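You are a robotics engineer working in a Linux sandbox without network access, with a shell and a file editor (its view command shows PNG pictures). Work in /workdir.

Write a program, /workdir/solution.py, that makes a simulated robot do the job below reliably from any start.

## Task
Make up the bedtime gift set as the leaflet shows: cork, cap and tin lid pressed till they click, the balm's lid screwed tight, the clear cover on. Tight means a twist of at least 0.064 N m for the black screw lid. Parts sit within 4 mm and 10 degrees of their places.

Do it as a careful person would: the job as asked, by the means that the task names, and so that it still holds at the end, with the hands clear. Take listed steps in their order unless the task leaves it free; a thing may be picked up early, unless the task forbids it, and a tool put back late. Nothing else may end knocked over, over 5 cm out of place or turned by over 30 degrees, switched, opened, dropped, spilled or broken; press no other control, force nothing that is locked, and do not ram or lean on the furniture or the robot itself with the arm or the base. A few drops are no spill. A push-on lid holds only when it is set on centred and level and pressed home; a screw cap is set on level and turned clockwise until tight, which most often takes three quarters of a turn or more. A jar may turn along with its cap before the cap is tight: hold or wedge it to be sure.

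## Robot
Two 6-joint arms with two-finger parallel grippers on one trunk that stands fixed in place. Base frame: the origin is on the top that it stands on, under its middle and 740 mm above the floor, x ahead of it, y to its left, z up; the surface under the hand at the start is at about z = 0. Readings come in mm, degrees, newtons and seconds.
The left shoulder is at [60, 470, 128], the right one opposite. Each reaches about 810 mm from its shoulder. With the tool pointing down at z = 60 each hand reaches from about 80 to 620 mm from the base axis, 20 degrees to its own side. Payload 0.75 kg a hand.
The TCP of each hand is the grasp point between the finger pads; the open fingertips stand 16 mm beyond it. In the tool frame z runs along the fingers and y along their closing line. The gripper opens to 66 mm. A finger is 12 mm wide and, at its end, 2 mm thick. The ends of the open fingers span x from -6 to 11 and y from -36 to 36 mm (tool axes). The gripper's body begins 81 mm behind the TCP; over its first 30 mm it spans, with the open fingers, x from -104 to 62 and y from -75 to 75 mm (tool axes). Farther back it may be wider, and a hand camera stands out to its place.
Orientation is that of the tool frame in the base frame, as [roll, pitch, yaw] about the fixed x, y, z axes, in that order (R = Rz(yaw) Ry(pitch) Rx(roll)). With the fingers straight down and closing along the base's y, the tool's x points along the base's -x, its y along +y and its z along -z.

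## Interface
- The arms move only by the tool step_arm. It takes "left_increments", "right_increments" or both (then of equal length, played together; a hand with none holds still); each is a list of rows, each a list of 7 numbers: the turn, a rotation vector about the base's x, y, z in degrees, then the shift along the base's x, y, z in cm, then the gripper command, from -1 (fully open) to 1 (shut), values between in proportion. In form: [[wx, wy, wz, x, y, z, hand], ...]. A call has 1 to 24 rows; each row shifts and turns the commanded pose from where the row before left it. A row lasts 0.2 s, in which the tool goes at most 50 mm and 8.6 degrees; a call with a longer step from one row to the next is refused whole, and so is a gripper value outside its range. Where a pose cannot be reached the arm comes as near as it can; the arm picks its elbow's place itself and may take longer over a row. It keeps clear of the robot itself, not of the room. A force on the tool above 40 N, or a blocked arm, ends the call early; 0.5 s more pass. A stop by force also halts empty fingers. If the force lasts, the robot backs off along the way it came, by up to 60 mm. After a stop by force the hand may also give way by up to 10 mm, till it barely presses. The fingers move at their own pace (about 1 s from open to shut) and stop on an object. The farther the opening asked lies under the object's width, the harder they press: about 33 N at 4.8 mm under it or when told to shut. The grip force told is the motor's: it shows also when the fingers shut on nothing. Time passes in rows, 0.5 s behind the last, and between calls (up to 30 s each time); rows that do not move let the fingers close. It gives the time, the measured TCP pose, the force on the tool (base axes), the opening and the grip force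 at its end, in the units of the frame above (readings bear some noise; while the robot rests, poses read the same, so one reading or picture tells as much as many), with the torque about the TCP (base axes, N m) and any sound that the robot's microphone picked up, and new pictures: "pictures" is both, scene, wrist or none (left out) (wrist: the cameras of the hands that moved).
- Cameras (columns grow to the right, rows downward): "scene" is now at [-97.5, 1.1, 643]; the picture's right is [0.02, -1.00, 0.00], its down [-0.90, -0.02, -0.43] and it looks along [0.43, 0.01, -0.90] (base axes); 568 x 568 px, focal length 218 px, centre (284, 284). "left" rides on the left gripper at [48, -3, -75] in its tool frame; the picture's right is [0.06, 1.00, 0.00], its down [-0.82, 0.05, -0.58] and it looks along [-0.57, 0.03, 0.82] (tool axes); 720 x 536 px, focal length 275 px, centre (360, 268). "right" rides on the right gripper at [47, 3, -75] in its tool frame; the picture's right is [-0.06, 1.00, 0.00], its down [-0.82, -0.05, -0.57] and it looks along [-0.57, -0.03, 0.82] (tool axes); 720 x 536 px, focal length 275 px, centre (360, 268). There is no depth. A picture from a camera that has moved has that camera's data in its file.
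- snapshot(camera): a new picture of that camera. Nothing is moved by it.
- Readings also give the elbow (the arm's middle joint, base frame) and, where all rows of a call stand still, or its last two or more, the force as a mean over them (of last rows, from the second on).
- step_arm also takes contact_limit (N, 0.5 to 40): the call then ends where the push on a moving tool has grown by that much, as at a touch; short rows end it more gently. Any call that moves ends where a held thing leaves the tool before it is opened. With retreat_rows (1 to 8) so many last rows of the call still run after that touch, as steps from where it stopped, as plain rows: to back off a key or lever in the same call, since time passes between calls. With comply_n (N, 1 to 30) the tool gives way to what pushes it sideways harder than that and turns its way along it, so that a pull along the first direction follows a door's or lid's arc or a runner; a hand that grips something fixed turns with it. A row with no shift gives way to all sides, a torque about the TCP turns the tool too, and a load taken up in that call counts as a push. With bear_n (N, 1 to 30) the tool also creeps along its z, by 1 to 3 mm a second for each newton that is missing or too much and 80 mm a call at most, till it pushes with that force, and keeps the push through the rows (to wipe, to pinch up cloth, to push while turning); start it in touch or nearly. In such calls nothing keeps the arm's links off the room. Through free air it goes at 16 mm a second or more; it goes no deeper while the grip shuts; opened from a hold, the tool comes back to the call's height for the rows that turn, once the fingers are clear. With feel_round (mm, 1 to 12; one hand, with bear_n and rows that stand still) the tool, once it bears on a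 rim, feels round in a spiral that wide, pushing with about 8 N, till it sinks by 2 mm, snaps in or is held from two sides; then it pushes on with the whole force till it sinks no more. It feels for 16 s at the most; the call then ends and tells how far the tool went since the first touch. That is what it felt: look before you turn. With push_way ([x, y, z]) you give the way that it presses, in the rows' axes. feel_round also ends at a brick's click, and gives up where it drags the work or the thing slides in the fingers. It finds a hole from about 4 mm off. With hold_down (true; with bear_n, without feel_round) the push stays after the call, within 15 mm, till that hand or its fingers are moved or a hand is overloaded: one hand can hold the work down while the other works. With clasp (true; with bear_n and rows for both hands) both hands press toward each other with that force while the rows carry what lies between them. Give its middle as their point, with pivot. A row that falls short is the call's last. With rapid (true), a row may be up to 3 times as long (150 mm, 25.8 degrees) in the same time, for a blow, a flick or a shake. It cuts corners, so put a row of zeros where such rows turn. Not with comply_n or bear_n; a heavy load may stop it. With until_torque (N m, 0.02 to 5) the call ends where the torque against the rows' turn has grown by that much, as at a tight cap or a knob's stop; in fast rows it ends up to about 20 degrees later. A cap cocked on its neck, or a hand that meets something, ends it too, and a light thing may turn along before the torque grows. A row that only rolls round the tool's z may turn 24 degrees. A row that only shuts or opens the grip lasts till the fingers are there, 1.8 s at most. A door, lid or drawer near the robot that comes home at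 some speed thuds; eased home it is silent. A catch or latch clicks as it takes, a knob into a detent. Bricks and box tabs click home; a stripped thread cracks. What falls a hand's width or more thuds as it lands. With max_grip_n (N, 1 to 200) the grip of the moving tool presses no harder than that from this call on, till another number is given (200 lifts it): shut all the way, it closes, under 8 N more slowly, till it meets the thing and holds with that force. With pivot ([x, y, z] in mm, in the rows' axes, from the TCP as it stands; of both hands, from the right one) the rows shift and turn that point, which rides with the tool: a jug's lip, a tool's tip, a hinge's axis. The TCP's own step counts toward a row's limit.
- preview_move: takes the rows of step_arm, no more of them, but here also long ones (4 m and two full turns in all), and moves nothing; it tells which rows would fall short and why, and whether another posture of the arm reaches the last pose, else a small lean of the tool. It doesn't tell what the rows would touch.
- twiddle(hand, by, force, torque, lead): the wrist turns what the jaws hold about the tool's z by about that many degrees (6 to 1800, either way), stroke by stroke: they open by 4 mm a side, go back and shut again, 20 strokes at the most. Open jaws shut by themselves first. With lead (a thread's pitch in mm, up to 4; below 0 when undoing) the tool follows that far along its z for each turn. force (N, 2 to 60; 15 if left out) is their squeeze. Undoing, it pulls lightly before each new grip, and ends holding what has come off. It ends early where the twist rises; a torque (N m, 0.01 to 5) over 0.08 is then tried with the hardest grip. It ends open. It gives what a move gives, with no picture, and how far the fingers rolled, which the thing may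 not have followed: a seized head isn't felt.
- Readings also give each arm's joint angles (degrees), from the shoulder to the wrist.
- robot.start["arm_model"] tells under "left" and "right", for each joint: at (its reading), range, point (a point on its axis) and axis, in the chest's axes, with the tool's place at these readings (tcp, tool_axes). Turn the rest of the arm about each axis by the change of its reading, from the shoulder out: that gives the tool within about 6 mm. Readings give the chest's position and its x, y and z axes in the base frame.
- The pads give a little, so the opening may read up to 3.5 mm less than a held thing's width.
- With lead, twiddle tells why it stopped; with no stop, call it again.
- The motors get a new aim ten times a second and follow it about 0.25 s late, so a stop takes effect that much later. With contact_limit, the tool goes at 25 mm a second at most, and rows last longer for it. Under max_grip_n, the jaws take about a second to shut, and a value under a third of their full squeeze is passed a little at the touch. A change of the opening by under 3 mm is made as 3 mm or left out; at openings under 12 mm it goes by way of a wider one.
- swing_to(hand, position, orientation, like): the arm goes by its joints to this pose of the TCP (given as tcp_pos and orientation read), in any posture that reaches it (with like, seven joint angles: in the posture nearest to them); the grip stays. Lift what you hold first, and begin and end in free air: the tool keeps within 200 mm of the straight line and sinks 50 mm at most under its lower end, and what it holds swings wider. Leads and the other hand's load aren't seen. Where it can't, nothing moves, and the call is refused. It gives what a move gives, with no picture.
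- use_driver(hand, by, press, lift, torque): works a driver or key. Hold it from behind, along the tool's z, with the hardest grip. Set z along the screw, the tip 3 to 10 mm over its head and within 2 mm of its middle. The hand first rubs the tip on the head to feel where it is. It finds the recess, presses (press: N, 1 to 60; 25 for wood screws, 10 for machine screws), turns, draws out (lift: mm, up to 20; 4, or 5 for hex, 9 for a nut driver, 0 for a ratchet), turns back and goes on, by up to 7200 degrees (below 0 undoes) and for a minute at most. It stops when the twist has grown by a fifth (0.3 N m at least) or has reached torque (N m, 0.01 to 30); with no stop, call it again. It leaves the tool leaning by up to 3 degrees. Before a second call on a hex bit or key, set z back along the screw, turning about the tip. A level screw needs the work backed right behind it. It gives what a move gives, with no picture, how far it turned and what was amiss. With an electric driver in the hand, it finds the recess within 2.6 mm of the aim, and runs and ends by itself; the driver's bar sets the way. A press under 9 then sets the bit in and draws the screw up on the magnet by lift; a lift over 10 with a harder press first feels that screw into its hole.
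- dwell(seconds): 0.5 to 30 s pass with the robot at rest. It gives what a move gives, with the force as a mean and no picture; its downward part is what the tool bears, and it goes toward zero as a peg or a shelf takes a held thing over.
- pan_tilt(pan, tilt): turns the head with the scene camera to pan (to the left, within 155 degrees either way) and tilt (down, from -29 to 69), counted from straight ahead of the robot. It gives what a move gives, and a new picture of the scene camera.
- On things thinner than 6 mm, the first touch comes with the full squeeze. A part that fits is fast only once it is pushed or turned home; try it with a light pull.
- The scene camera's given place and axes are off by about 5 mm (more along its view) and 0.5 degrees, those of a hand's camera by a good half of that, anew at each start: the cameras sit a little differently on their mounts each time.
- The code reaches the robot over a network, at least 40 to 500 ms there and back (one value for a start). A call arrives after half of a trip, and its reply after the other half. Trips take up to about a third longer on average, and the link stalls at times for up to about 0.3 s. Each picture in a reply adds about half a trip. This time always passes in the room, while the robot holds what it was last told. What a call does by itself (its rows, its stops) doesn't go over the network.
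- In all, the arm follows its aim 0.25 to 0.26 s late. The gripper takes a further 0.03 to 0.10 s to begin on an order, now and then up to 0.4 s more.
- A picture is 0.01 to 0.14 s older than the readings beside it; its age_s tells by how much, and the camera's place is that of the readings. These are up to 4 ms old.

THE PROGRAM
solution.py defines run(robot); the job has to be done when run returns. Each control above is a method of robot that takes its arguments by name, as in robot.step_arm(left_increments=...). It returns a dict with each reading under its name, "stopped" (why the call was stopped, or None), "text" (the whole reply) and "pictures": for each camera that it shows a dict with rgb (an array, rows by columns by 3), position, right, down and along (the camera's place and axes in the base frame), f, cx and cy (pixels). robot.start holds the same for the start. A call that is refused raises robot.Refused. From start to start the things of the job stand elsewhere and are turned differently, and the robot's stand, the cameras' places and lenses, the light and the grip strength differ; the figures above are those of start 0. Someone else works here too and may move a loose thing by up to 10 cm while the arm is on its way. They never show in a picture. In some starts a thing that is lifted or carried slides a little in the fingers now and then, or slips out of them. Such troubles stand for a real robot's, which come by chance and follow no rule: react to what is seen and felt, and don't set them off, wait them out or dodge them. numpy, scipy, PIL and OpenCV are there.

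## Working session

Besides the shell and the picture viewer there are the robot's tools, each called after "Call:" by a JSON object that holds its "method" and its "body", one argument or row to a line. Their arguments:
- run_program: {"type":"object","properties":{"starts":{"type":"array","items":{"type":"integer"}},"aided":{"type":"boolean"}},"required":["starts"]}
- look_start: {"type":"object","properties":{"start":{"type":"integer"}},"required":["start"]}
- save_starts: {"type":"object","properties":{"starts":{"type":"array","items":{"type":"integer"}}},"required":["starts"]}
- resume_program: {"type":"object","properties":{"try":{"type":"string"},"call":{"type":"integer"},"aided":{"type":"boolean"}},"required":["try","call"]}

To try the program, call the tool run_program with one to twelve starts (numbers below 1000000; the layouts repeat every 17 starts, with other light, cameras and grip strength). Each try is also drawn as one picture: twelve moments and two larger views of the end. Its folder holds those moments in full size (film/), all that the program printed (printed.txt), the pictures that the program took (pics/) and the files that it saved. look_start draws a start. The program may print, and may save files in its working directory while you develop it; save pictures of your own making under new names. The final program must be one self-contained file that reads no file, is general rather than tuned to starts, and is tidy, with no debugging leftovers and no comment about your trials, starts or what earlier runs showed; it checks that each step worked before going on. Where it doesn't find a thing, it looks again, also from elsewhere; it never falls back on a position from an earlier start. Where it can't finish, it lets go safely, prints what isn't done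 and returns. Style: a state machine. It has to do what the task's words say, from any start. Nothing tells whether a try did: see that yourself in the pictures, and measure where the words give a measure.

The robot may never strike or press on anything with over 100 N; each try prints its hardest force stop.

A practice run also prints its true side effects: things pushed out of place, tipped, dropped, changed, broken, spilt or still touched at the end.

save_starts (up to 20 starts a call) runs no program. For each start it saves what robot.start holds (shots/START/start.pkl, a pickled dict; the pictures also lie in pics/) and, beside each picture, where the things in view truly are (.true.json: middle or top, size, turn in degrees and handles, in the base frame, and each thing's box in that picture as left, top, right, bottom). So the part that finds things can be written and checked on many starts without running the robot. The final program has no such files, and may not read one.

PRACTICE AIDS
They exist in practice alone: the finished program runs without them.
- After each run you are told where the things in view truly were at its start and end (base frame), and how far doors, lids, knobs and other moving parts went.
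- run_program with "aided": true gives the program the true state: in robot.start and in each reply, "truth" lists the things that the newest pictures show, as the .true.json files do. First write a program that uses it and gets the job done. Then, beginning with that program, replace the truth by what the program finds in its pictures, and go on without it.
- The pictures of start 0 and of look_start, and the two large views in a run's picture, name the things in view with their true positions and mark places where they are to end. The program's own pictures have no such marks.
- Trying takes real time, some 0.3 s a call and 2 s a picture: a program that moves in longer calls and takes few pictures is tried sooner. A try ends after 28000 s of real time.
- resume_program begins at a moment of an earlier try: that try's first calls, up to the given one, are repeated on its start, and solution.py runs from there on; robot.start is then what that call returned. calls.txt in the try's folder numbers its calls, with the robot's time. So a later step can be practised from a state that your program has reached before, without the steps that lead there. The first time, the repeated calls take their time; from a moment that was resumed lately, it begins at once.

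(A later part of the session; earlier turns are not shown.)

Call:
{"method": "run_program", "body": {
  "starts": [0,5,8,3,10,16],
  "aided": true
}}

```text
start 0: the program ran to its end; ended at 461 s after 168 calls; force stops 0; side effects: none; picture: runs/015_start0/film.png
truly, at the start (base frame, mm): purple gift box base middle [304.0, -73.0, 17.0], turned -82.0 degrees; pink foam insert middle [242.0, 387.0, 22.0], turned -108.0 degrees; bath salts jar middle [410.0, -458.0, 44.0], turned -99.0 degrees; pillow mist bottle middle [424.0, -374.0, 57.0], turned -99.0 degrees; travel candle tin middle [432.0, -294.0, 36.0], turned -99.0 degrees; purple roll-on oil middle [276.0, -441.0, 47.0], turned -99.0 degrees; green roll-on oil middle [369.0, -274.0, 47.0], turned -99.0 degrees; square balm jar middle [350.0, -402.0, 35.0], turned -91.0 degrees; teal tea caddy middle [359.0, -336.0, 42.0], turned -105.0 degrees; clear gift cover middle [401.0, 334.0, 73.0], turned -108.0 degrees; cork stopper middle [212.0, -425.0, 22.0], turned 81.0 degrees; white spray cap middle [231.0, -312.0, 25.0], turned 81.0 degrees; copper tin lid middle [304.0, -268.0, 18.0], turned 81.0 degrees; black screw lid middle [283.0, -366.0, 19.0], turned 81.0 degrees; gift goods board middle [325.0, -358.0, 6.0], turned -99.0 degrees; gift set leaflet middle [604.0, -33.0, 133.0], turned -90.0 degrees
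truly, at the end (base frame, mm): purple gift box base middle [339.0, -75.0, 17.0], turned -61.0 degrees; pink foam insert middle [340.0, -74.0, 16.0], turned -61.0 degrees; bath salts jar middle [411.0, -459.0, 44.0], turned -99.0 degrees; pillow mist bottle middle [424.0, -375.0, 57.0], turned -99.0 degrees; travel candle tin middle [431.0, -295.0, 36.0], turned -99.0 degrees; purple roll-on oil middle [276.0, -442.0, 47.0], turned -99.0 degrees; green roll-on oil middle [369.0, -275.0, 47.0], turned -99.0 degrees; square balm jar middle [319.0, -108.0, 29.0], turned -63.0 degrees; teal tea caddy middle [345.0, -156.0, 36.0], turned -61.0 degrees; clear gift cover middle [401.0, 334.0, 73.0], turned -108.0 degrees; cork stopper middle [213.0, -427.0, 22.0], turned 81.0 degrees; white spray cap middle [231.0, -313.0, 25.0], turned 81.0 degrees; copper tin lid middle [304.0, -270.0, 18.0], turned 81.0 degrees; black screw lid middle [319.0, -108.0, 51.0], turned -109.0 degrees; gift goods board middle [325.0, -359.0, 6.0], turned -99.0 degrees; gift packaging board middle [325.0, 360.0, 6.0], turned -108.0 degrees
grasp: the balm jar is not between the fingers
inspect: the screw lid does not sit in its place
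grasp: the screw lid is not between the fingers
approach: no grip on the screw lid leaves room for the hand
approach: no grip on the screw lid leaves room for the hand
approach: no grip on the screw lid leaves room for the hand
approach: no grip on the screw lid leaves room for the hand
approach: no grip on the screw lid leaves room for the hand
Not done: screw lid, cover

start 5: the program ran to its end; ended at 187 s after 48 calls; force stops 0; side effects: none; picture: runs/015_start5/film.png
truly, at the start (base frame, mm): purple gift box base middle [284.0, -62.0, 17.0], turned -71.0 degrees; pink foam insert middle [220.0, 294.0, 22.0], turned -103.0 degrees; bath salts jar middle [439.0, -451.0, 44.0], turned -90.0 degrees; pillow mist bottle middle [440.0, -366.0, 57.0], turned -90.0 degrees; travel candle tin middle [435.0, -286.0, 36.0], turned -90.0 degrees; purple roll-on oil middle [304.0, -456.0, 47.0], turned -90.0 degrees; green roll-on oil middle [370.0, -276.0, 47.0], turned -90.0 degrees; square balm jar middle [372.0, -406.0, 35.0], turned -82.0 degrees; teal tea caddy middle [370.0, -339.0, 42.0], turned -96.0 degrees; clear gift cover middle [384.0, 256.0, 73.0], turned -103.0 degrees; cork stopper middle [239.0, -451.0, 22.0], turned 90.0 degrees; white spray cap middle [240.0, -336.0, 25.0], turned 90.0 degrees; copper tin lid middle [305.0, -281.0, 18.0], turned 90.0 degrees; black screw lid middle [300.0, -381.0, 19.0], turned 90.0 degrees; gift set leaflet middle [600.0, -30.0, 133.0], turned -90.0 degrees; gift goods board middle [340.0, -366.0, 6.0], turned -90.0 degrees
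truly, at the end (base frame, mm): purple gift box base middle [285.0, -67.0, 17.0], turned -72.0 degrees; pink foam insert middle [284.0, -67.0, 16.0], turned -72.0 degrees; bath salts jar middle [439.0, -451.0, 44.0], turned -90.0 degrees; pillow mist bottle middle [440.0, -366.0, 57.0], turned -90.0 degrees; travel candle tin middle [435.0, -286.0, 36.0], turned -90.0 degrees; purple roll-on oil middle [304.0, -456.0, 47.0], turned -90.0 degrees; green roll-on oil middle [370.0, -276.0, 47.0], turned -90.0 degrees; square balm jar middle [372.0, -406.0, 35.0], turned -82.0 degrees; teal tea caddy middle [273.0, -147.0, 36.0], turned -71.0 degrees; clear gift cover middle [384.0, 256.0, 73.0], turned -103.0 degrees; cork stopper middle [239.0, -451.0, 22.0], turned 90.0 degrees; white spray cap middle [240.0, -336.0, 25.0], turned 90.0 degrees; copper tin lid middle [305.0, -281.0, 18.0], turned 90.0 degrees; black screw lid middle [300.0, -381.0, 19.0], turned 90.0 degrees; gift goods board middle [340.0, -366.0, 6.0], turned -90.0 degrees; gift packaging board middle [306.0, 274.0, 6.0], turned -103.0 degrees
approach: no grip on the balm jar leaves room for the hand
approach: no grip on the balm jar leaves room for the hand
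approach: no grip on the balm jar leaves room for the hand
approach: no grip on the balm jar leaves room for the hand
approach: no grip on the balm jar leaves room for the hand
approach: no grip on the balm jar leaves room for the hand
approach: no grip on the balm jar leaves room for the hand
Not done: balm jar, screw lid, cover

start 8: the program ran to its end; ended at 519 s after 160 calls; force stops 0; side effects: none; picture: runs/015_start8/film.png
truly, at the start (base frame, mm): purple gift box base middle [248.0, -59.0, 17.0], turned -72.0 degrees; pink foam insert middle [219.0, 283.0, 22.0], turned -100.0 degrees; bath salts jar middle [449.0, -472.0, 44.0], turned -90.0 degrees; pillow mist bottle middle [449.0, -387.0, 57.0], turned -90.0 degrees; travel candle tin middle [444.0, -307.0, 36.0], turned -90.0 degrees; purple roll-on oil middle [314.0, -476.0, 47.0], turned -90.0 degrees; green roll-on oil middle [379.0, -296.0, 47.0], turned -90.0 degrees; square balm jar middle [381.0, -426.0, 35.0], turned -82.0 degrees; teal tea caddy middle [379.0, -359.0, 42.0], turned -96.0 degrees; clear gift cover middle [385.0, 253.0, 73.0], turned -100.0 degrees; cork stopper middle [249.0, -471.0, 22.0], turned 90.0 degrees; white spray cap middle [249.0, -356.0, 25.0], turned 90.0 degrees; copper tin lid middle [314.0, -301.0, 18.0], turned 90.0 degrees; black screw lid middle [309.0, -401.0, 19.0], turned 90.0 degrees; gift set leaflet middle [600.0, -30.0, 133.0], turned -90.0 degrees; gift goods board middle [349.0, -386.0, 6.0], turned -90.0 degrees
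truly, at the end (base frame, mm): purple gift box base middle [180.0, -87.0, 17.0], turned 66.0 degrees; pink foam insert middle [180.0, -87.0, 16.0], turned 67.0 degrees; bath salts jar middle [449.0, -472.0, 44.0], turned -90.0 degrees; pillow mist bottle middle [449.0, -387.0, 57.0], turned -90.0 degrees; travel candle tin middle [444.0, -307.0, 36.0], turned -90.0 degrees; purple roll-on oil middle [314.0, -476.0, 47.0], turned -90.0 degrees; green roll-on oil middle [379.0, -297.0, 47.0], turned -90.0 degrees; square balm jar middle [219.0, -84.0, 29.0], turned 66.0 degrees; teal tea caddy middle [240.0, -34.0, 36.0], turned 66.0 degrees; clear gift cover middle [177.0, -88.0, 67.0], turned 66.0 degrees; cork stopper middle [249.0, -471.0, 22.0], turned 90.0 degrees; white spray cap middle [249.0, -356.0, 25.0], turned 90.0 degrees; copper tin lid middle [314.0, -301.0, 18.0], turned 90.0 degrees; black screw lid middle [219.0, -84.0, 52.0], turned 144.0 degrees; gift goods board middle [349.0, -386.0, 6.0], turned -90.0 degrees; gift packaging board middle [306.0, 267.0, 6.0], turned -100.0 degrees
insert: the left arm cannot reach where it has to go
insert: the left arm cannot reach where it has to go
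The gift set is made up.

start 3: the program ran to its end; ended at 604 s after 222 calls; force stops 0; side effects: none; picture: runs/015_start3/film.png
truly, at the start (base frame, mm): purple gift box base middle [294.0, -63.0, 17.0], turned -69.0 degrees; pink foam insert middle [201.0, 244.0, 22.0], turned -87.0 degrees; bath salts jar middle [429.0, -433.0, 44.0], turned -87.0 degrees; pillow mist bottle middle [425.0, -348.0, 57.0], turned -87.0 degrees; travel candle tin middle [417.0, -269.0, 36.0], turned -87.0 degrees; purple roll-on oil middle [294.0, -444.0, 47.0], turned -87.0 degrees; green roll-on oil middle [351.0, -262.0, 47.0], turned -87.0 degrees; square balm jar middle [359.0, -391.0, 35.0], turned -79.0 degrees; teal tea caddy middle [354.0, -325.0, 42.0], turned -93.0 degrees; clear gift cover middle [369.0, 254.0, 73.0], turned -87.0 degrees; cork stopper middle [229.0, -442.0, 22.0], turned 93.0 degrees; white spray cap middle [224.0, -327.0, 25.0], turned 93.0 degrees; copper tin lid middle [286.0, -270.0, 18.0], turned 93.0 degrees; black screw lid middle [286.0, -370.0, 19.0], turned 93.0 degrees; gift goods board middle [325.0, -353.0, 6.0], turned -87.0 degrees; gift packaging board middle [289.0, 249.0, 6.0], turned -87.0 degrees
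truly, at the end (base frame, mm): purple gift box base middle [251.0, -107.0, 17.0], turned -107.0 degrees; pink foam insert middle [251.0, -108.0, 16.0], turned -107.0 degrees; bath salts jar middle [430.0, -436.0, 44.0], turned -87.0 degrees; pillow mist bottle middle [426.0, -351.0, 57.0], turned -87.0 degrees; travel candle tin middle [417.0, -271.0, 36.0], turned -87.0 degrees; purple roll-on oil middle [296.0, -448.0, 47.0], turned -87.0 degrees; green roll-on oil middle [352.0, -265.0, 47.0], turned -87.0 degrees; square balm jar middle [212.0, -117.0, 29.0], turned -109.0 degrees; teal tea caddy middle [195.0, -167.0, 36.0], turned -107.0 degrees; clear gift cover middle [369.0, 254.0, 73.0], turned -87.0 degrees; cork stopper middle [231.0, -446.0, 22.0], turned 93.0 degrees; white spray cap middle [225.0, -331.0, 25.0], turned 93.0 degrees; copper tin lid middle [287.0, -273.0, 18.0], turned 93.0 degrees; black screw lid middle [212.0, -117.0, 50.0], turned 84.0 degrees; gift goods board middle [326.0, -356.0, 6.0], turned -87.0 degrees; gift packaging board middle [289.0, 249.0, 6.0], turned -87.0 degrees
grasp: the screw lid is not between the fingers
inspect: the screw lid does not sit in its place
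grasp: the screw lid is not between the fingers
grasp: the screw lid is not between the fingers
approach: the screw lid is not where it seems to be
grasp: the screw lid is not between the fingers
approach: the screw lid is not where it seems to be
Not done: screw lid, cover

start 10: the program ran to its end; ended at 571 s after 195 calls; force stops 0; side effects: none; picture: runs/015_start10/film.png
truly, at the start (base frame, mm): purple gift box base middle [246.0, 2.0, 17.0], turned -106.0 degrees; pink foam insert middle [240.0, 362.0, 22.0], turned -97.0 degrees; bath salts jar middle [428.0, -441.0, 44.0], turned -94.0 degrees; pillow mist bottle middle [434.0, -357.0, 57.0], turned -94.0 degrees; travel candle tin middle [434.0, -276.0, 36.0], turned -94.0 degrees; purple roll-on oil middle [293.0, -438.0, 47.0], turned -94.0 degrees; green roll-on oil middle [370.0, -262.0, 47.0], turned -94.0 degrees; square balm jar middle [363.0, -392.0, 35.0], turned -86.0 degrees; teal tea caddy middle [366.0, -325.0, 42.0], turned -99.0 degrees; clear gift cover middle [407.0, 343.0, 73.0], turned -97.0 degrees; cork stopper middle [229.0, -428.0, 22.0], turned 86.0 degrees; white spray cap middle [236.0, -314.0, 25.0], turned 86.0 degrees; copper tin lid middle [305.0, -263.0, 18.0], turned 86.0 degrees; black screw lid middle [293.0, -362.0, 19.0], turned 86.0 degrees; gift goods board middle [334.0, -350.0, 6.0], turned -94.0 degrees; gift set leaflet middle [600.0, -30.0, 133.0], turned -90.0 degrees
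truly, at the end (base frame, mm): purple gift box base middle [167.0, -3.0, 17.0], turned 44.0 degrees; pink foam insert middle [167.0, -3.0, 16.0], turned 44.0 degrees; bath salts jar middle [428.0, -441.0, 44.0], turned -94.0 degrees; pillow mist bottle middle [434.0, -357.0, 57.0], turned -94.0 degrees; travel candle tin middle [434.0, -276.0, 36.0], turned -94.0 degrees; purple roll-on oil middle [293.0, -438.0, 47.0], turned -94.0 degrees; green roll-on oil middle [370.0, -262.0, 47.0], turned -94.0 degrees; square balm jar middle [205.0, -14.0, 29.0], turned 42.0 degrees; teal tea caddy middle [244.0, 23.0, 36.0], turned 44.0 degrees; clear gift cover middle [168.0, -3.0, 67.0], turned 45.0 degrees; cork stopper middle [229.0, -428.0, 22.0], turned 86.0 degrees; white spray cap middle [236.0, -314.0, 25.0], turned 86.0 degrees; copper tin lid middle [305.0, -263.0, 18.0], turned 86.0 degrees; black screw lid middle [205.0, -14.0, 50.0], turned -153.0 degrees; gift goods board middle [334.0, -350.0, 6.0], turned -94.0 degrees; gift packaging board middle [327.0, 352.0, 6.0], turned -97.0 degrees
inspect: the tea caddy does not sit in its place
grasp: the balm jar is not between the fingers
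carry: the left arm stopped: stopped in row 5 (left hand): the held thing left the tool; the commanded pose is now the measured one
The gift set is made up.

start 16: the program ran to its end; ended at 432 s after 159 calls; force stops 0; side effects: none; picture: runs/015_start16/film.png
truly, at the start (base frame, mm): purple gift box base middle [316.0, -60.0, 17.0], turned -67.0 degrees; pink foam insert middle [232.0, 265.0, 22.0], turned -89.0 degrees; bath salts jar middle [432.0, -476.0, 44.0], turned -94.0 degrees; pillow mist bottle middle [438.0, -391.0, 57.0], turned -94.0 degrees; travel candle tin middle [439.0, -311.0, 36.0], turned -94.0 degrees; purple roll-on oil middle [297.0, -472.0, 47.0], turned -94.0 degrees; green roll-on oil middle [374.0, -296.0, 47.0], turned -94.0 degrees; square balm jar middle [368.0, -426.0, 35.0], turned -86.0 degrees; teal tea caddy middle [370.0, -359.0, 42.0], turned -99.0 degrees; clear gift cover middle [400.0, 268.0, 73.0], turned -89.0 degrees; cork stopper middle [233.0, -462.0, 22.0], turned 86.0 degrees; white spray cap middle [241.0, -347.0, 25.0], turned 86.0 degrees; copper tin lid middle [309.0, -297.0, 18.0], turned 86.0 degrees; black screw lid middle [297.0, -396.0, 19.0], turned 86.0 degrees; gift goods board middle [338.0, -384.0, 6.0], turned -94.0 degrees; gift packaging board middle [320.0, 266.0, 6.0], turned -89.0 degrees
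truly, at the end (base frame, mm): purple gift box base middle [296.0, -100.0, 17.0], turned -62.0 degrees; pink foam insert middle [295.0, -101.0, 16.0], turned -62.0 degrees; bath salts jar middle [432.0, -476.0, 44.0], turned -94.0 degrees; pillow mist bottle middle [438.0, -391.0, 57.0], turned -94.0 degrees; travel candle tin middle [439.0, -311.0, 36.0], turned -94.0 degrees; purple roll-on oil middle [297.0, -472.0, 47.0], turned -94.0 degrees; green roll-on oil middle [374.0, -296.0, 47.0], turned -94.0 degrees; square balm jar middle [273.0, -135.0, 29.0], turned -62.0 degrees; teal tea caddy middle [299.0, -182.0, 36.0], turned -64.0 degrees; clear gift cover middle [400.0, 268.0, 73.0], turned -89.0 degrees; cork stopper middle [233.0, -462.0, 22.0], turned 86.0 degrees; white spray cap middle [241.0, -347.0, 25.0], turned 86.0 degrees; copper tin lid middle [309.0, -297.0, 18.0], turned 86.0 degrees; black screw lid middle [273.0, -135.0, 52.0], turned -16.0 degrees; gift goods board middle [338.0, -384.0, 6.0], turned -94.0 degrees; gift packaging board middle [320.0, 266.0, 6.0], turned -89.0 degrees
grasp: the screw lid is not between the fingers
inspect: the screw lid does not sit in its place
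approach: no grip on the screw lid leaves room for the hand
approach: no grip on the screw lid leaves room for the hand
approach: no grip on the screw lid leaves room for the hand
approach: no grip on the screw lid leaves room for the hand
approach: no grip on the screw lid leaves room for the hand
Not done: screw lid, cover
```

```bash
cd /workdir; wc -l src/* dev/*.py; cat build.sh
```

```text
   102 src/a_geom.py
   131 src/b_shapes.py
   166 src/c_belief.py
   129 src/d_parts.py
   210 src/e_view.py
   208 src/f_arm.py
   225 src/g_world.py
   159 src/h_plan.py
   430 src/i_job.py
    25 dev/a1.py
    35 dev/a2.py
    13 dev/a3.py
    12 dev/a4.py
    30 dev/an1.py
     9 dev/an10.py
     8 dev/an11.py
    13 dev/an12.py
     7 dev/an13.py
    11 dev/an2.py
    10 dev/an3.py
    28 dev/an4.py
    10 dev/an5.py
     7 dev/an6.py
    14 dev/an7.py
    15 dev/an8.py
     5 dev/an9.py
   105 dev/ba.py
    33 dev/ba_box.py
    16 dev/ba_cover.py
    44 dev/ba_cover2.py
    25 dev/ba_fing.py
    47 dev/ba_fing2.py
    25 dev/ba_foam.py
    60 dev/ba_goods.py
    40 dev/c1.py
    12 dev/c2.py
    63 dev/cal.py
    22 dev/d1.py
    11 dev/d2.py
    32 dev/d3.py
     6 dev/ed.py
   160 dev/exp1.py
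    35 dev/exp2.py
    28 dev/exp3.py
    53 dev/exp4.py
    38 dev/f1.py
    14 dev/f2.py
    13 dev/f3.py
     9 dev/f4.py
    16 dev/f5.py
    44 dev/fake.py
    28 dev/j1.py
     7 dev/j2.py
    13 dev/j3.py
    12 dev/j4.py
    13 dev/j5.py
     8 dev/j6.py
     6 dev/j7.py
    14 dev/k1.py
    12 dev/k2.py
    12 dev/k3.py
    24 dev/kin.py
   145 dev/l2.py
    23 dev/ld.py
    31 dev/lib0.py
    31 dev/lib1.py
    73 dev/lib2.py
    10 dev/m1.py
     4 dev/main.py
    16 dev/mont.py
    16 dev/off.py
    13 dev/plot.py
    17 dev/rect.py
    13 dev/s1.py
     7 dev/s2.py
    15 dev/s3.py
    34 dev/t1.py
    26 dev/t2.py
    12 dev/t3.py
    11 dev/t4.py
    21 dev/t5.py
    20 dev/tab.py
   114 dev/trace.py
  3764 total
#!/bin/sh
# usage: build.sh [extra files]; concatenates src/*.py (and the extras) into solution.py
cd /workdir; cat src/*.py "$@" > solution.py
```

```bash
cd /workdir; cat src/a_geom* src/b_shapes* src/c_belief*
```

```text
from functools import lru_cache

import cv2
import numpy as np
from scipy.spatial import ConvexHull
from scipy.spatial.transform import Rotation


# ---------------------------------------------------------------- geometry

def rot(w):
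    """Rotation matrix of a rotation vector (radians)."""
    return cv2.Rodrigues(np.asarray(w, float))[0]


def rotvec(R):
    return Rotation.from_matrix(R).as_rotvec()


def skew(v):
    return np.array([[0, -v[2], v[1]], [v[2], 0, -v[0]], [-v[1], v[0], 0]])


def frame(R=None, p=(0, 0, 0)):
    T = np.eye(4)
    if R is not None:
        T[:3, :3] = R
    T[:3, 3] = p
    return T


def inv(T):
    return frame(T[:3, :3].T, -T[:3, :3].T @ T[:3, 3])


def shift(x, y, z):
    return frame(None, (x, y, z))


def turn(axis, degrees):
    return frame(rot(np.eye(3)["xyz".index(axis)] * np.radians(degrees)))


def apply(T, points):
    return np.asarray(points, float) @ T[:3, :3].T + T[:3, 3]


def nudge(T, d):
    """T shifted by d[:3] and turned by d[3:] about its own origin, in the outer axes."""
    return frame(rot(d[3:]) @ T[:3, :3], T[:3, 3] + d[:3])


def gap(A, B):
    """The nudge that takes B to A."""
    return np.r_[A[:3, 3] - B[:3, 3], rotvec(A[:3, :3] @ B[:3, :3].T)]


def moved(T, d):
    """T shifted by d[:3] and turned by d[3:], in its own axes."""
    return T @ frame(rot(d[3:]), d[:3])


def motion(A, B):
    """The move that takes B to A."""
    return gap(inv(B) @ A, np.eye(4))


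def adjoint(T):
    """Takes a small move in the axes of T to the same move in the outer axes."""
    A = np.zeros((6, 6))
    A[:3, :3] = A[3:, 3:] = T[:3, :3]
    A[:3, 3:] = skew(T[:3, 3]) @ T[:3, :3]
    return A


def doubt(mm, degrees):
    """The covariance of a pose, from its spread along and about the three axes."""
    return np.diag(np.r_[np.ones(3) * mm, np.ones(3) * np.radians(degrees)] ** 2 + 1e-12)


def yaw_of(T):
    return np.degrees(np.arctan2(T[1, 0], T[0, 0]))


def tilt_of(T):
    return np.degrees(np.arccos(np.clip(T[2, 2], -1, 1)))


def upright(x, y, z, yaw=0.0):
    return shift(x, y, z) @ turn("z", yaw)


def wrap(degrees, period=360.0):
    return (degrees + period / 2) % period - period / 2


def norm(v):
    return float(np.linalg.norm(v))


DOWN = frame(np.diag([-1.0, 1.0, -1.0]))


# ---------------------------------------------------------------- shapes

class Solid:
    """A convex body. Its outline counts as a line only if it is given a colour."""

    def __init__(self, corners, colour=None):
        self.corners = np.asarray(corners, float)
        self.colour = colour
        hull = ConvexHull(self.corners)
        self.faces = hull.equations
        self.planes = np.unique(np.round(self.faces, 4), axis=0)
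        edges = [(*np.delete(face, k), i, j)
                 for i, face in enumerate(hull.simplices) for k, j in enumerate(hull.neighbors[i])
                 if i < j and self.faces[i, :3] @ self.faces[j, :3] < 0.99999]
        self.edges = np.array(edges)
        self.middle = (self.corners.min(0) + self.corners.max(0)) / 2
        self.radius = np.linalg.norm(self.corners - self.middle, axis=1).max()

    def outline(self, eye):
        """The segments of its silhouette as seen from eye."""
        front = self.faces[:, :3] @ eye + self.faces[:, 3] > 0
        rim = self.edges[front[self.edges[:, 2]] != front[self.edges[:, 3]]]
        return self.corners[rim[:, :2]]

    def crosses(self, eye, points, grow, beyond=1.0):
        """Which rays from eye to the points (prolonged by the factor beyond) meet it."""
        rays = points - eye
        to_middle = self.middle - eye
        miss = np.linalg.norm(np.cross(rays, to_middle), axis=1) / np.linalg.norm(rays, axis=1)
        near = miss < self.radius + abs(grow)
        start = self.planes[:, :3] @ eye + self.planes[:, 3] - grow
        slope = rays[near] @ self.planes[:, :3].T
        at = -start / np.where(np.abs(slope) < 1e-9, 1e-9, slope)
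        enter = np.where(slope < 0, at, 0).max(1, initial=0)
        leave = np.where(slope >= 0, at, beyond).min(1, initial=beyond)
        near[near] = enter < leave
        return near

    def distance(self, points):
        return (points @ self.planes[:, :3].T + self.planes[:, 3]).max(1)


class Shape:
    """Convex solids, whose outlines show in a picture, and marks: other lines that show."""

    def __init__(self, solids, marks=(), period=0, bulk=None):
        self.solids = solids
        self.bulk = bulk or solids  # what the hands have to keep clear of
        self.marks = np.vstack(marks) if marks else np.zeros((0, 2, 3))
        self.period = period  # the least turn that leaves it the same; 0 for a round thing
        self.corners = np.vstack([s.corners for s in self.bulk])
        self.height = self.corners[:, 2].max()
        self.radius = np.linalg.norm(self.corners[:, :2], axis=1).max()

    def core(self):
        """Points well inside the first solid, however the shape is turned."""
        low, high = self.solids[0].corners.min(0), self.solids[0].corners.max(0)
        width = (high - low)[:2].min()
        return np.vstack([circle(r * width, low[2] + z * (high - low)[2], n=7)
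                          for r, z in ((0.36, 0.2), (0.18, 0.55), (0.36, 0.9))])

    def mapped(self, T):
        return Shape([Solid(apply(T, s.corners), s.colour) for s in self.solids],
                     [apply(T, self.marks)], self.period)

    def squashed(self, axes, scale, shear=0.0):
        """The shape, narrowed and sheared along the y of these axes."""
        return self.mapped(axes @ frame([[1, 0, 0], [shear, scale, 0], [0, 0, 1]]) @ inv(axes))

    def hides(self, eye, points, grow):
        return np.any([s.crosses(eye, points, grow) for s in self.solids], axis=0)

    def edges(self, eye, step):
        """Points, step radians apart, on the lines seen from eye, and the lines' ways there."""
        points, ways = spread(self.marks, eye, step)
        found = [(points, ways, ~self.hides(eye, points, -0.2))]
        for solid in (s for s in self.solids if s.colour):
            points, ways = spread(solid.outline(eye), eye, step)
            seen = np.ones(len(points), bool)
            for other in self.solids:
                if other is not solid:
                    same = other.colour == solid.colour
                    seen &= ~other.crosses(eye, points, 0.2, 9.0 if same else 1.0)
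            found.append((points, ways, seen))
        return np.vstack([p[s] for p, _, s in found]), np.vstack([w[s] for _, w, s in found])


def spread(segments, eye, step):
    spans = segments[:, 1] - segments[:, 0]
    rays = segments.mean(1) - eye
    angles = np.linalg.norm(np.cross(spans, rays), axis=1) / (rays ** 2).sum(1) + 1e-12
    ends = np.cumsum(angles)
    at = np.arange(step / 2, angles.sum(), step)
    i = np.minimum(np.searchsorted(ends, at), len(ends) - 1)
    points = segments[i, 1] - spans[i] * ((ends[i] - at) / angles[i])[:, None]
    return points, spans[i] / np.linalg.norm(spans[i], axis=1)[:, None]


def circle(r, z, x=0.0, y=0.0, n=40):
    a = np.arange(n) * 2 * np.pi / n
    return np.c_[x + r * np.cos(a), y + r * np.sin(a), np.full(n, z)]


def oblong(a, b, z, x=0.0, y=0.0, r=0.0):
    """The corners of a rectangle of a by b, rounded by r."""
    return np.array([(x + sx * (a / 2 - r) + r * np.cos(t), y + sy * (b / 2 - r) + r * np.sin(t), z)
                     for k, (sx, sy) in enumerate([(1, 1), (-1, 1), (-1, -1), (1, -1)])
                     for t in (k + np.linspace(0, 1, 4 if r else 1)) * np.pi / 2])


def loop(points):
    return np.stack([points, np.roll(points, -1, axis=0)], axis=1)


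def lathe(colour, *profile):
    return Solid(np.vstack([circle(r, z) for r, z in profile]), colour)


def bar(start, end, radius):
    """A rough rod between two points."""
    knob = radius * np.vstack([np.eye(3), -np.eye(3), oblong(1.2, 1.2, 0.6), oblong(1.2, 1.2, -0.6)])
    return Solid(np.vstack([start + knob, end + knob]))


def block(colour, a, b, low, high, r=0.0):
    rings = [oblong(a - 2 * inset, b - 2 * inset, z, r=max(r - inset, 0))
             for inset, rise in ([(r, 0), (0.3 * r, 0.3 * r), (0, r)] if r else [(0, 0)])
             for z in (low + rise, high - rise)]
    return Solid(np.vstack(rings), colour)



# ---------------------------------------------------------------- what is known of all poses

JOINTS = [0, 1, 3, 4, 5, 6]


class Chain:
    """The kinematics of one arm."""

    def __init__(self, start, side):
        model = start["arm_model"][side]
        chest = frame(np.array(start["chest axes"]).T, start["chest position"])
        axes = np.array(model["axis"])[JOINTS] @ chest[:3, :3].T
        self.axes = axes / np.linalg.norm(axes, axis=1)[:, None]
        self.points = apply(chest, np.array(model["point"])[JOINTS])
        self.at = np.radians(model["at"])[JOINTS]
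        self.limits = np.radians(model["range"])[JOINTS]
        self.tool = chest @ frame(rot(rotvec(np.array(model["tool_axes"]).T)), model["tcp"])
        self.shoulder, elbow, wrist = self.points[[1, 2, 4]]
        self.wrist = apply(inv(self.tool), wrist)
        self.span = norm(elbow - self.shoulder) + norm(wrist - elbow)

    def forward(self, q):
        """The tool's pose, and its gap per radian of each joint."""
        T, axes, points = np.eye(4), [], []
        for axis, point, angle in zip(self.axes, self.points, q - self.at):
            axes.append(T[:3, :3] @ axis)
            points.append(apply(T, point))
            R = rot(axis * angle)
            T = T @ frame(R, point - R @ point)
        T = T @ self.tool
        axes = np.array(axes)
        return T, np.vstack([np.cross(axes, T[:3, 3] - np.array(points)).T, axes.T])

    def inverse(self, goal, q):
        """The joint angles near q that reach the goal, or None."""
        for _ in range(30):
            T, J = self.forward(q)
            step = np.linalg.lstsq(J, gap(goal, T), rcond=1e-7)[0]
            size = np.abs(step).max()
            q = q + step * min(1.0, 0.4 / max(size, 1e-9))
            if size < 2e-4:
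                return q
        return None

    def stretch(self, goal):
        """How far the arm has to be stretched for the goal; 1 is straight."""
        return norm(apply(goal, self.wrist) - self.shoulder) / self.span


class Body:
    """Something whose pose on its parent (or in the base frame) is to be estimated."""

    def __init__(self, parent=None, value=None):
        self.parent, self.value = parent, value
        self.slot = None

    def pose(self):
        return self.parent.pose() @ self.value if self.parent else self.value

    def twists(self):
        return adjoint(self.pose())

    def corrected(self, value, error):
        return moved(value, error)


class Joints(Body):
    """An arm's end. Its value is the joints' error: six fixed parts and six that grow with load."""

    def __init__(self, chain):
        super().__init__()
        self.chain = chain
        self.read(chain.at)

    def read(self, q):
        self.q, self.levers, self.memory = q, self.levers_at(q), (None, None)

    def levers_at(self, q):
        T, J = self.chain.forward(q)
        return (J[2] + np.cross(J[3:].T, -100 * T[:3, 2])[:, 2]) / 1000

    def error_at(self, q):
        return self.value[:6] + self.value[6:] * self.levers_at(q)

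    def forward(self):
        angles = self.q + self.value[:6] + self.value[6:] * self.levers
        if not np.array_equal(angles, self.memory[0]):
            self.memory = angles, self.chain.forward(angles)
        return self.memory[1]

    def pose(self):
        return self.forward()[0]

    def twists(self):
        T, J = self.forward()
        return adjoint(frame(None, T[:3, 3])) @ np.hstack([J, J * self.levers])

    def corrected(self, value, error):
        return value + error


class Belief:
    """An iterated Kalman filter over a tree of bodies."""

    def __init__(self):
        self.bodies = []
        self.P = np.zeros((0, 0))

    def put(self, body, parent, value, covariance):
        """Gives the body a new place, forgetting what was known of it."""
        if body.slot is None:
            body.slot = slice(len(self.P), len(self.P) + len(covariance))
            self.bodies.append(body)
            self.P = np.pad(self.P, (0, len(covariance)))
        body.parent, body.value = parent, value
        self.P[body.slot, :] = self.P[:, body.slot] = 0
        self.P[body.slot, body.slot] = covariance
        return body

    def loosen(self, body, covariance):
        self.P[body.slot, body.slot] += covariance

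    def fade(self, body, kept, covariance):
        """Lets a body that strays about its parent with that covariance stray anew."""
        body.value = moved(np.eye(4), kept * motion(body.value, np.eye(4)))
        self.P[body.slot, :] *= kept
        self.P[:, body.slot] *= kept
        self.loosen(body, (1 - kept ** 2) * covariance)

    def relation(self, body, other):
        """The pose of body on other, and its move per error of the state."""
        H = np.zeros((6, len(self.P)))
        for link, sign in ((body, 1), (other, -1)):
            while link:
                H[:, link.slot] += sign * link.twists()
                link = link.parent
        pose = body.pose()
        return inv(other.pose()) @ pose if other else pose, adjoint(inv(pose)) @ H

    def guess(self, body, other):
        """The pose of body on other, and its covariance."""
        pose, H = self.relation(body, other)
        return pose, H @ self.P @ H.T + doubt(0, 0)

    def hand_over(self, body, parent):
        """From now on the body rides on another parent."""
        value, H = self.relation(body, parent)
        F = np.eye(len(self.P))
        F[body.slot] = H
        self.P = F @ self.P @ F.T
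        body.parent, body.value = parent, value

    def observe(self, body, other, pose, information, pull=np.zeros(6)):
        """Takes in a measurement whose cost at moved(pose, d) is d'information d/2 - pull'd."""
        before = [b.value for b in self.bodies]
        error = np.zeros(len(self.P))
        for _ in range(3):
            now, H = self.relation(body, other)
            gain = self.P @ H.T @ np.linalg.inv(np.eye(6) + information @ H @ self.P @ H.T)
            error = gain @ (pull + information @ (H @ error - motion(now, pose)))
            for b, value in zip(self.bodies, before):
                b.value = b.corrected(value, error[b.slot])
        self.P -= gain @ information @ H @ self.P
        self.P = (self.P + self.P.T) / 2
```

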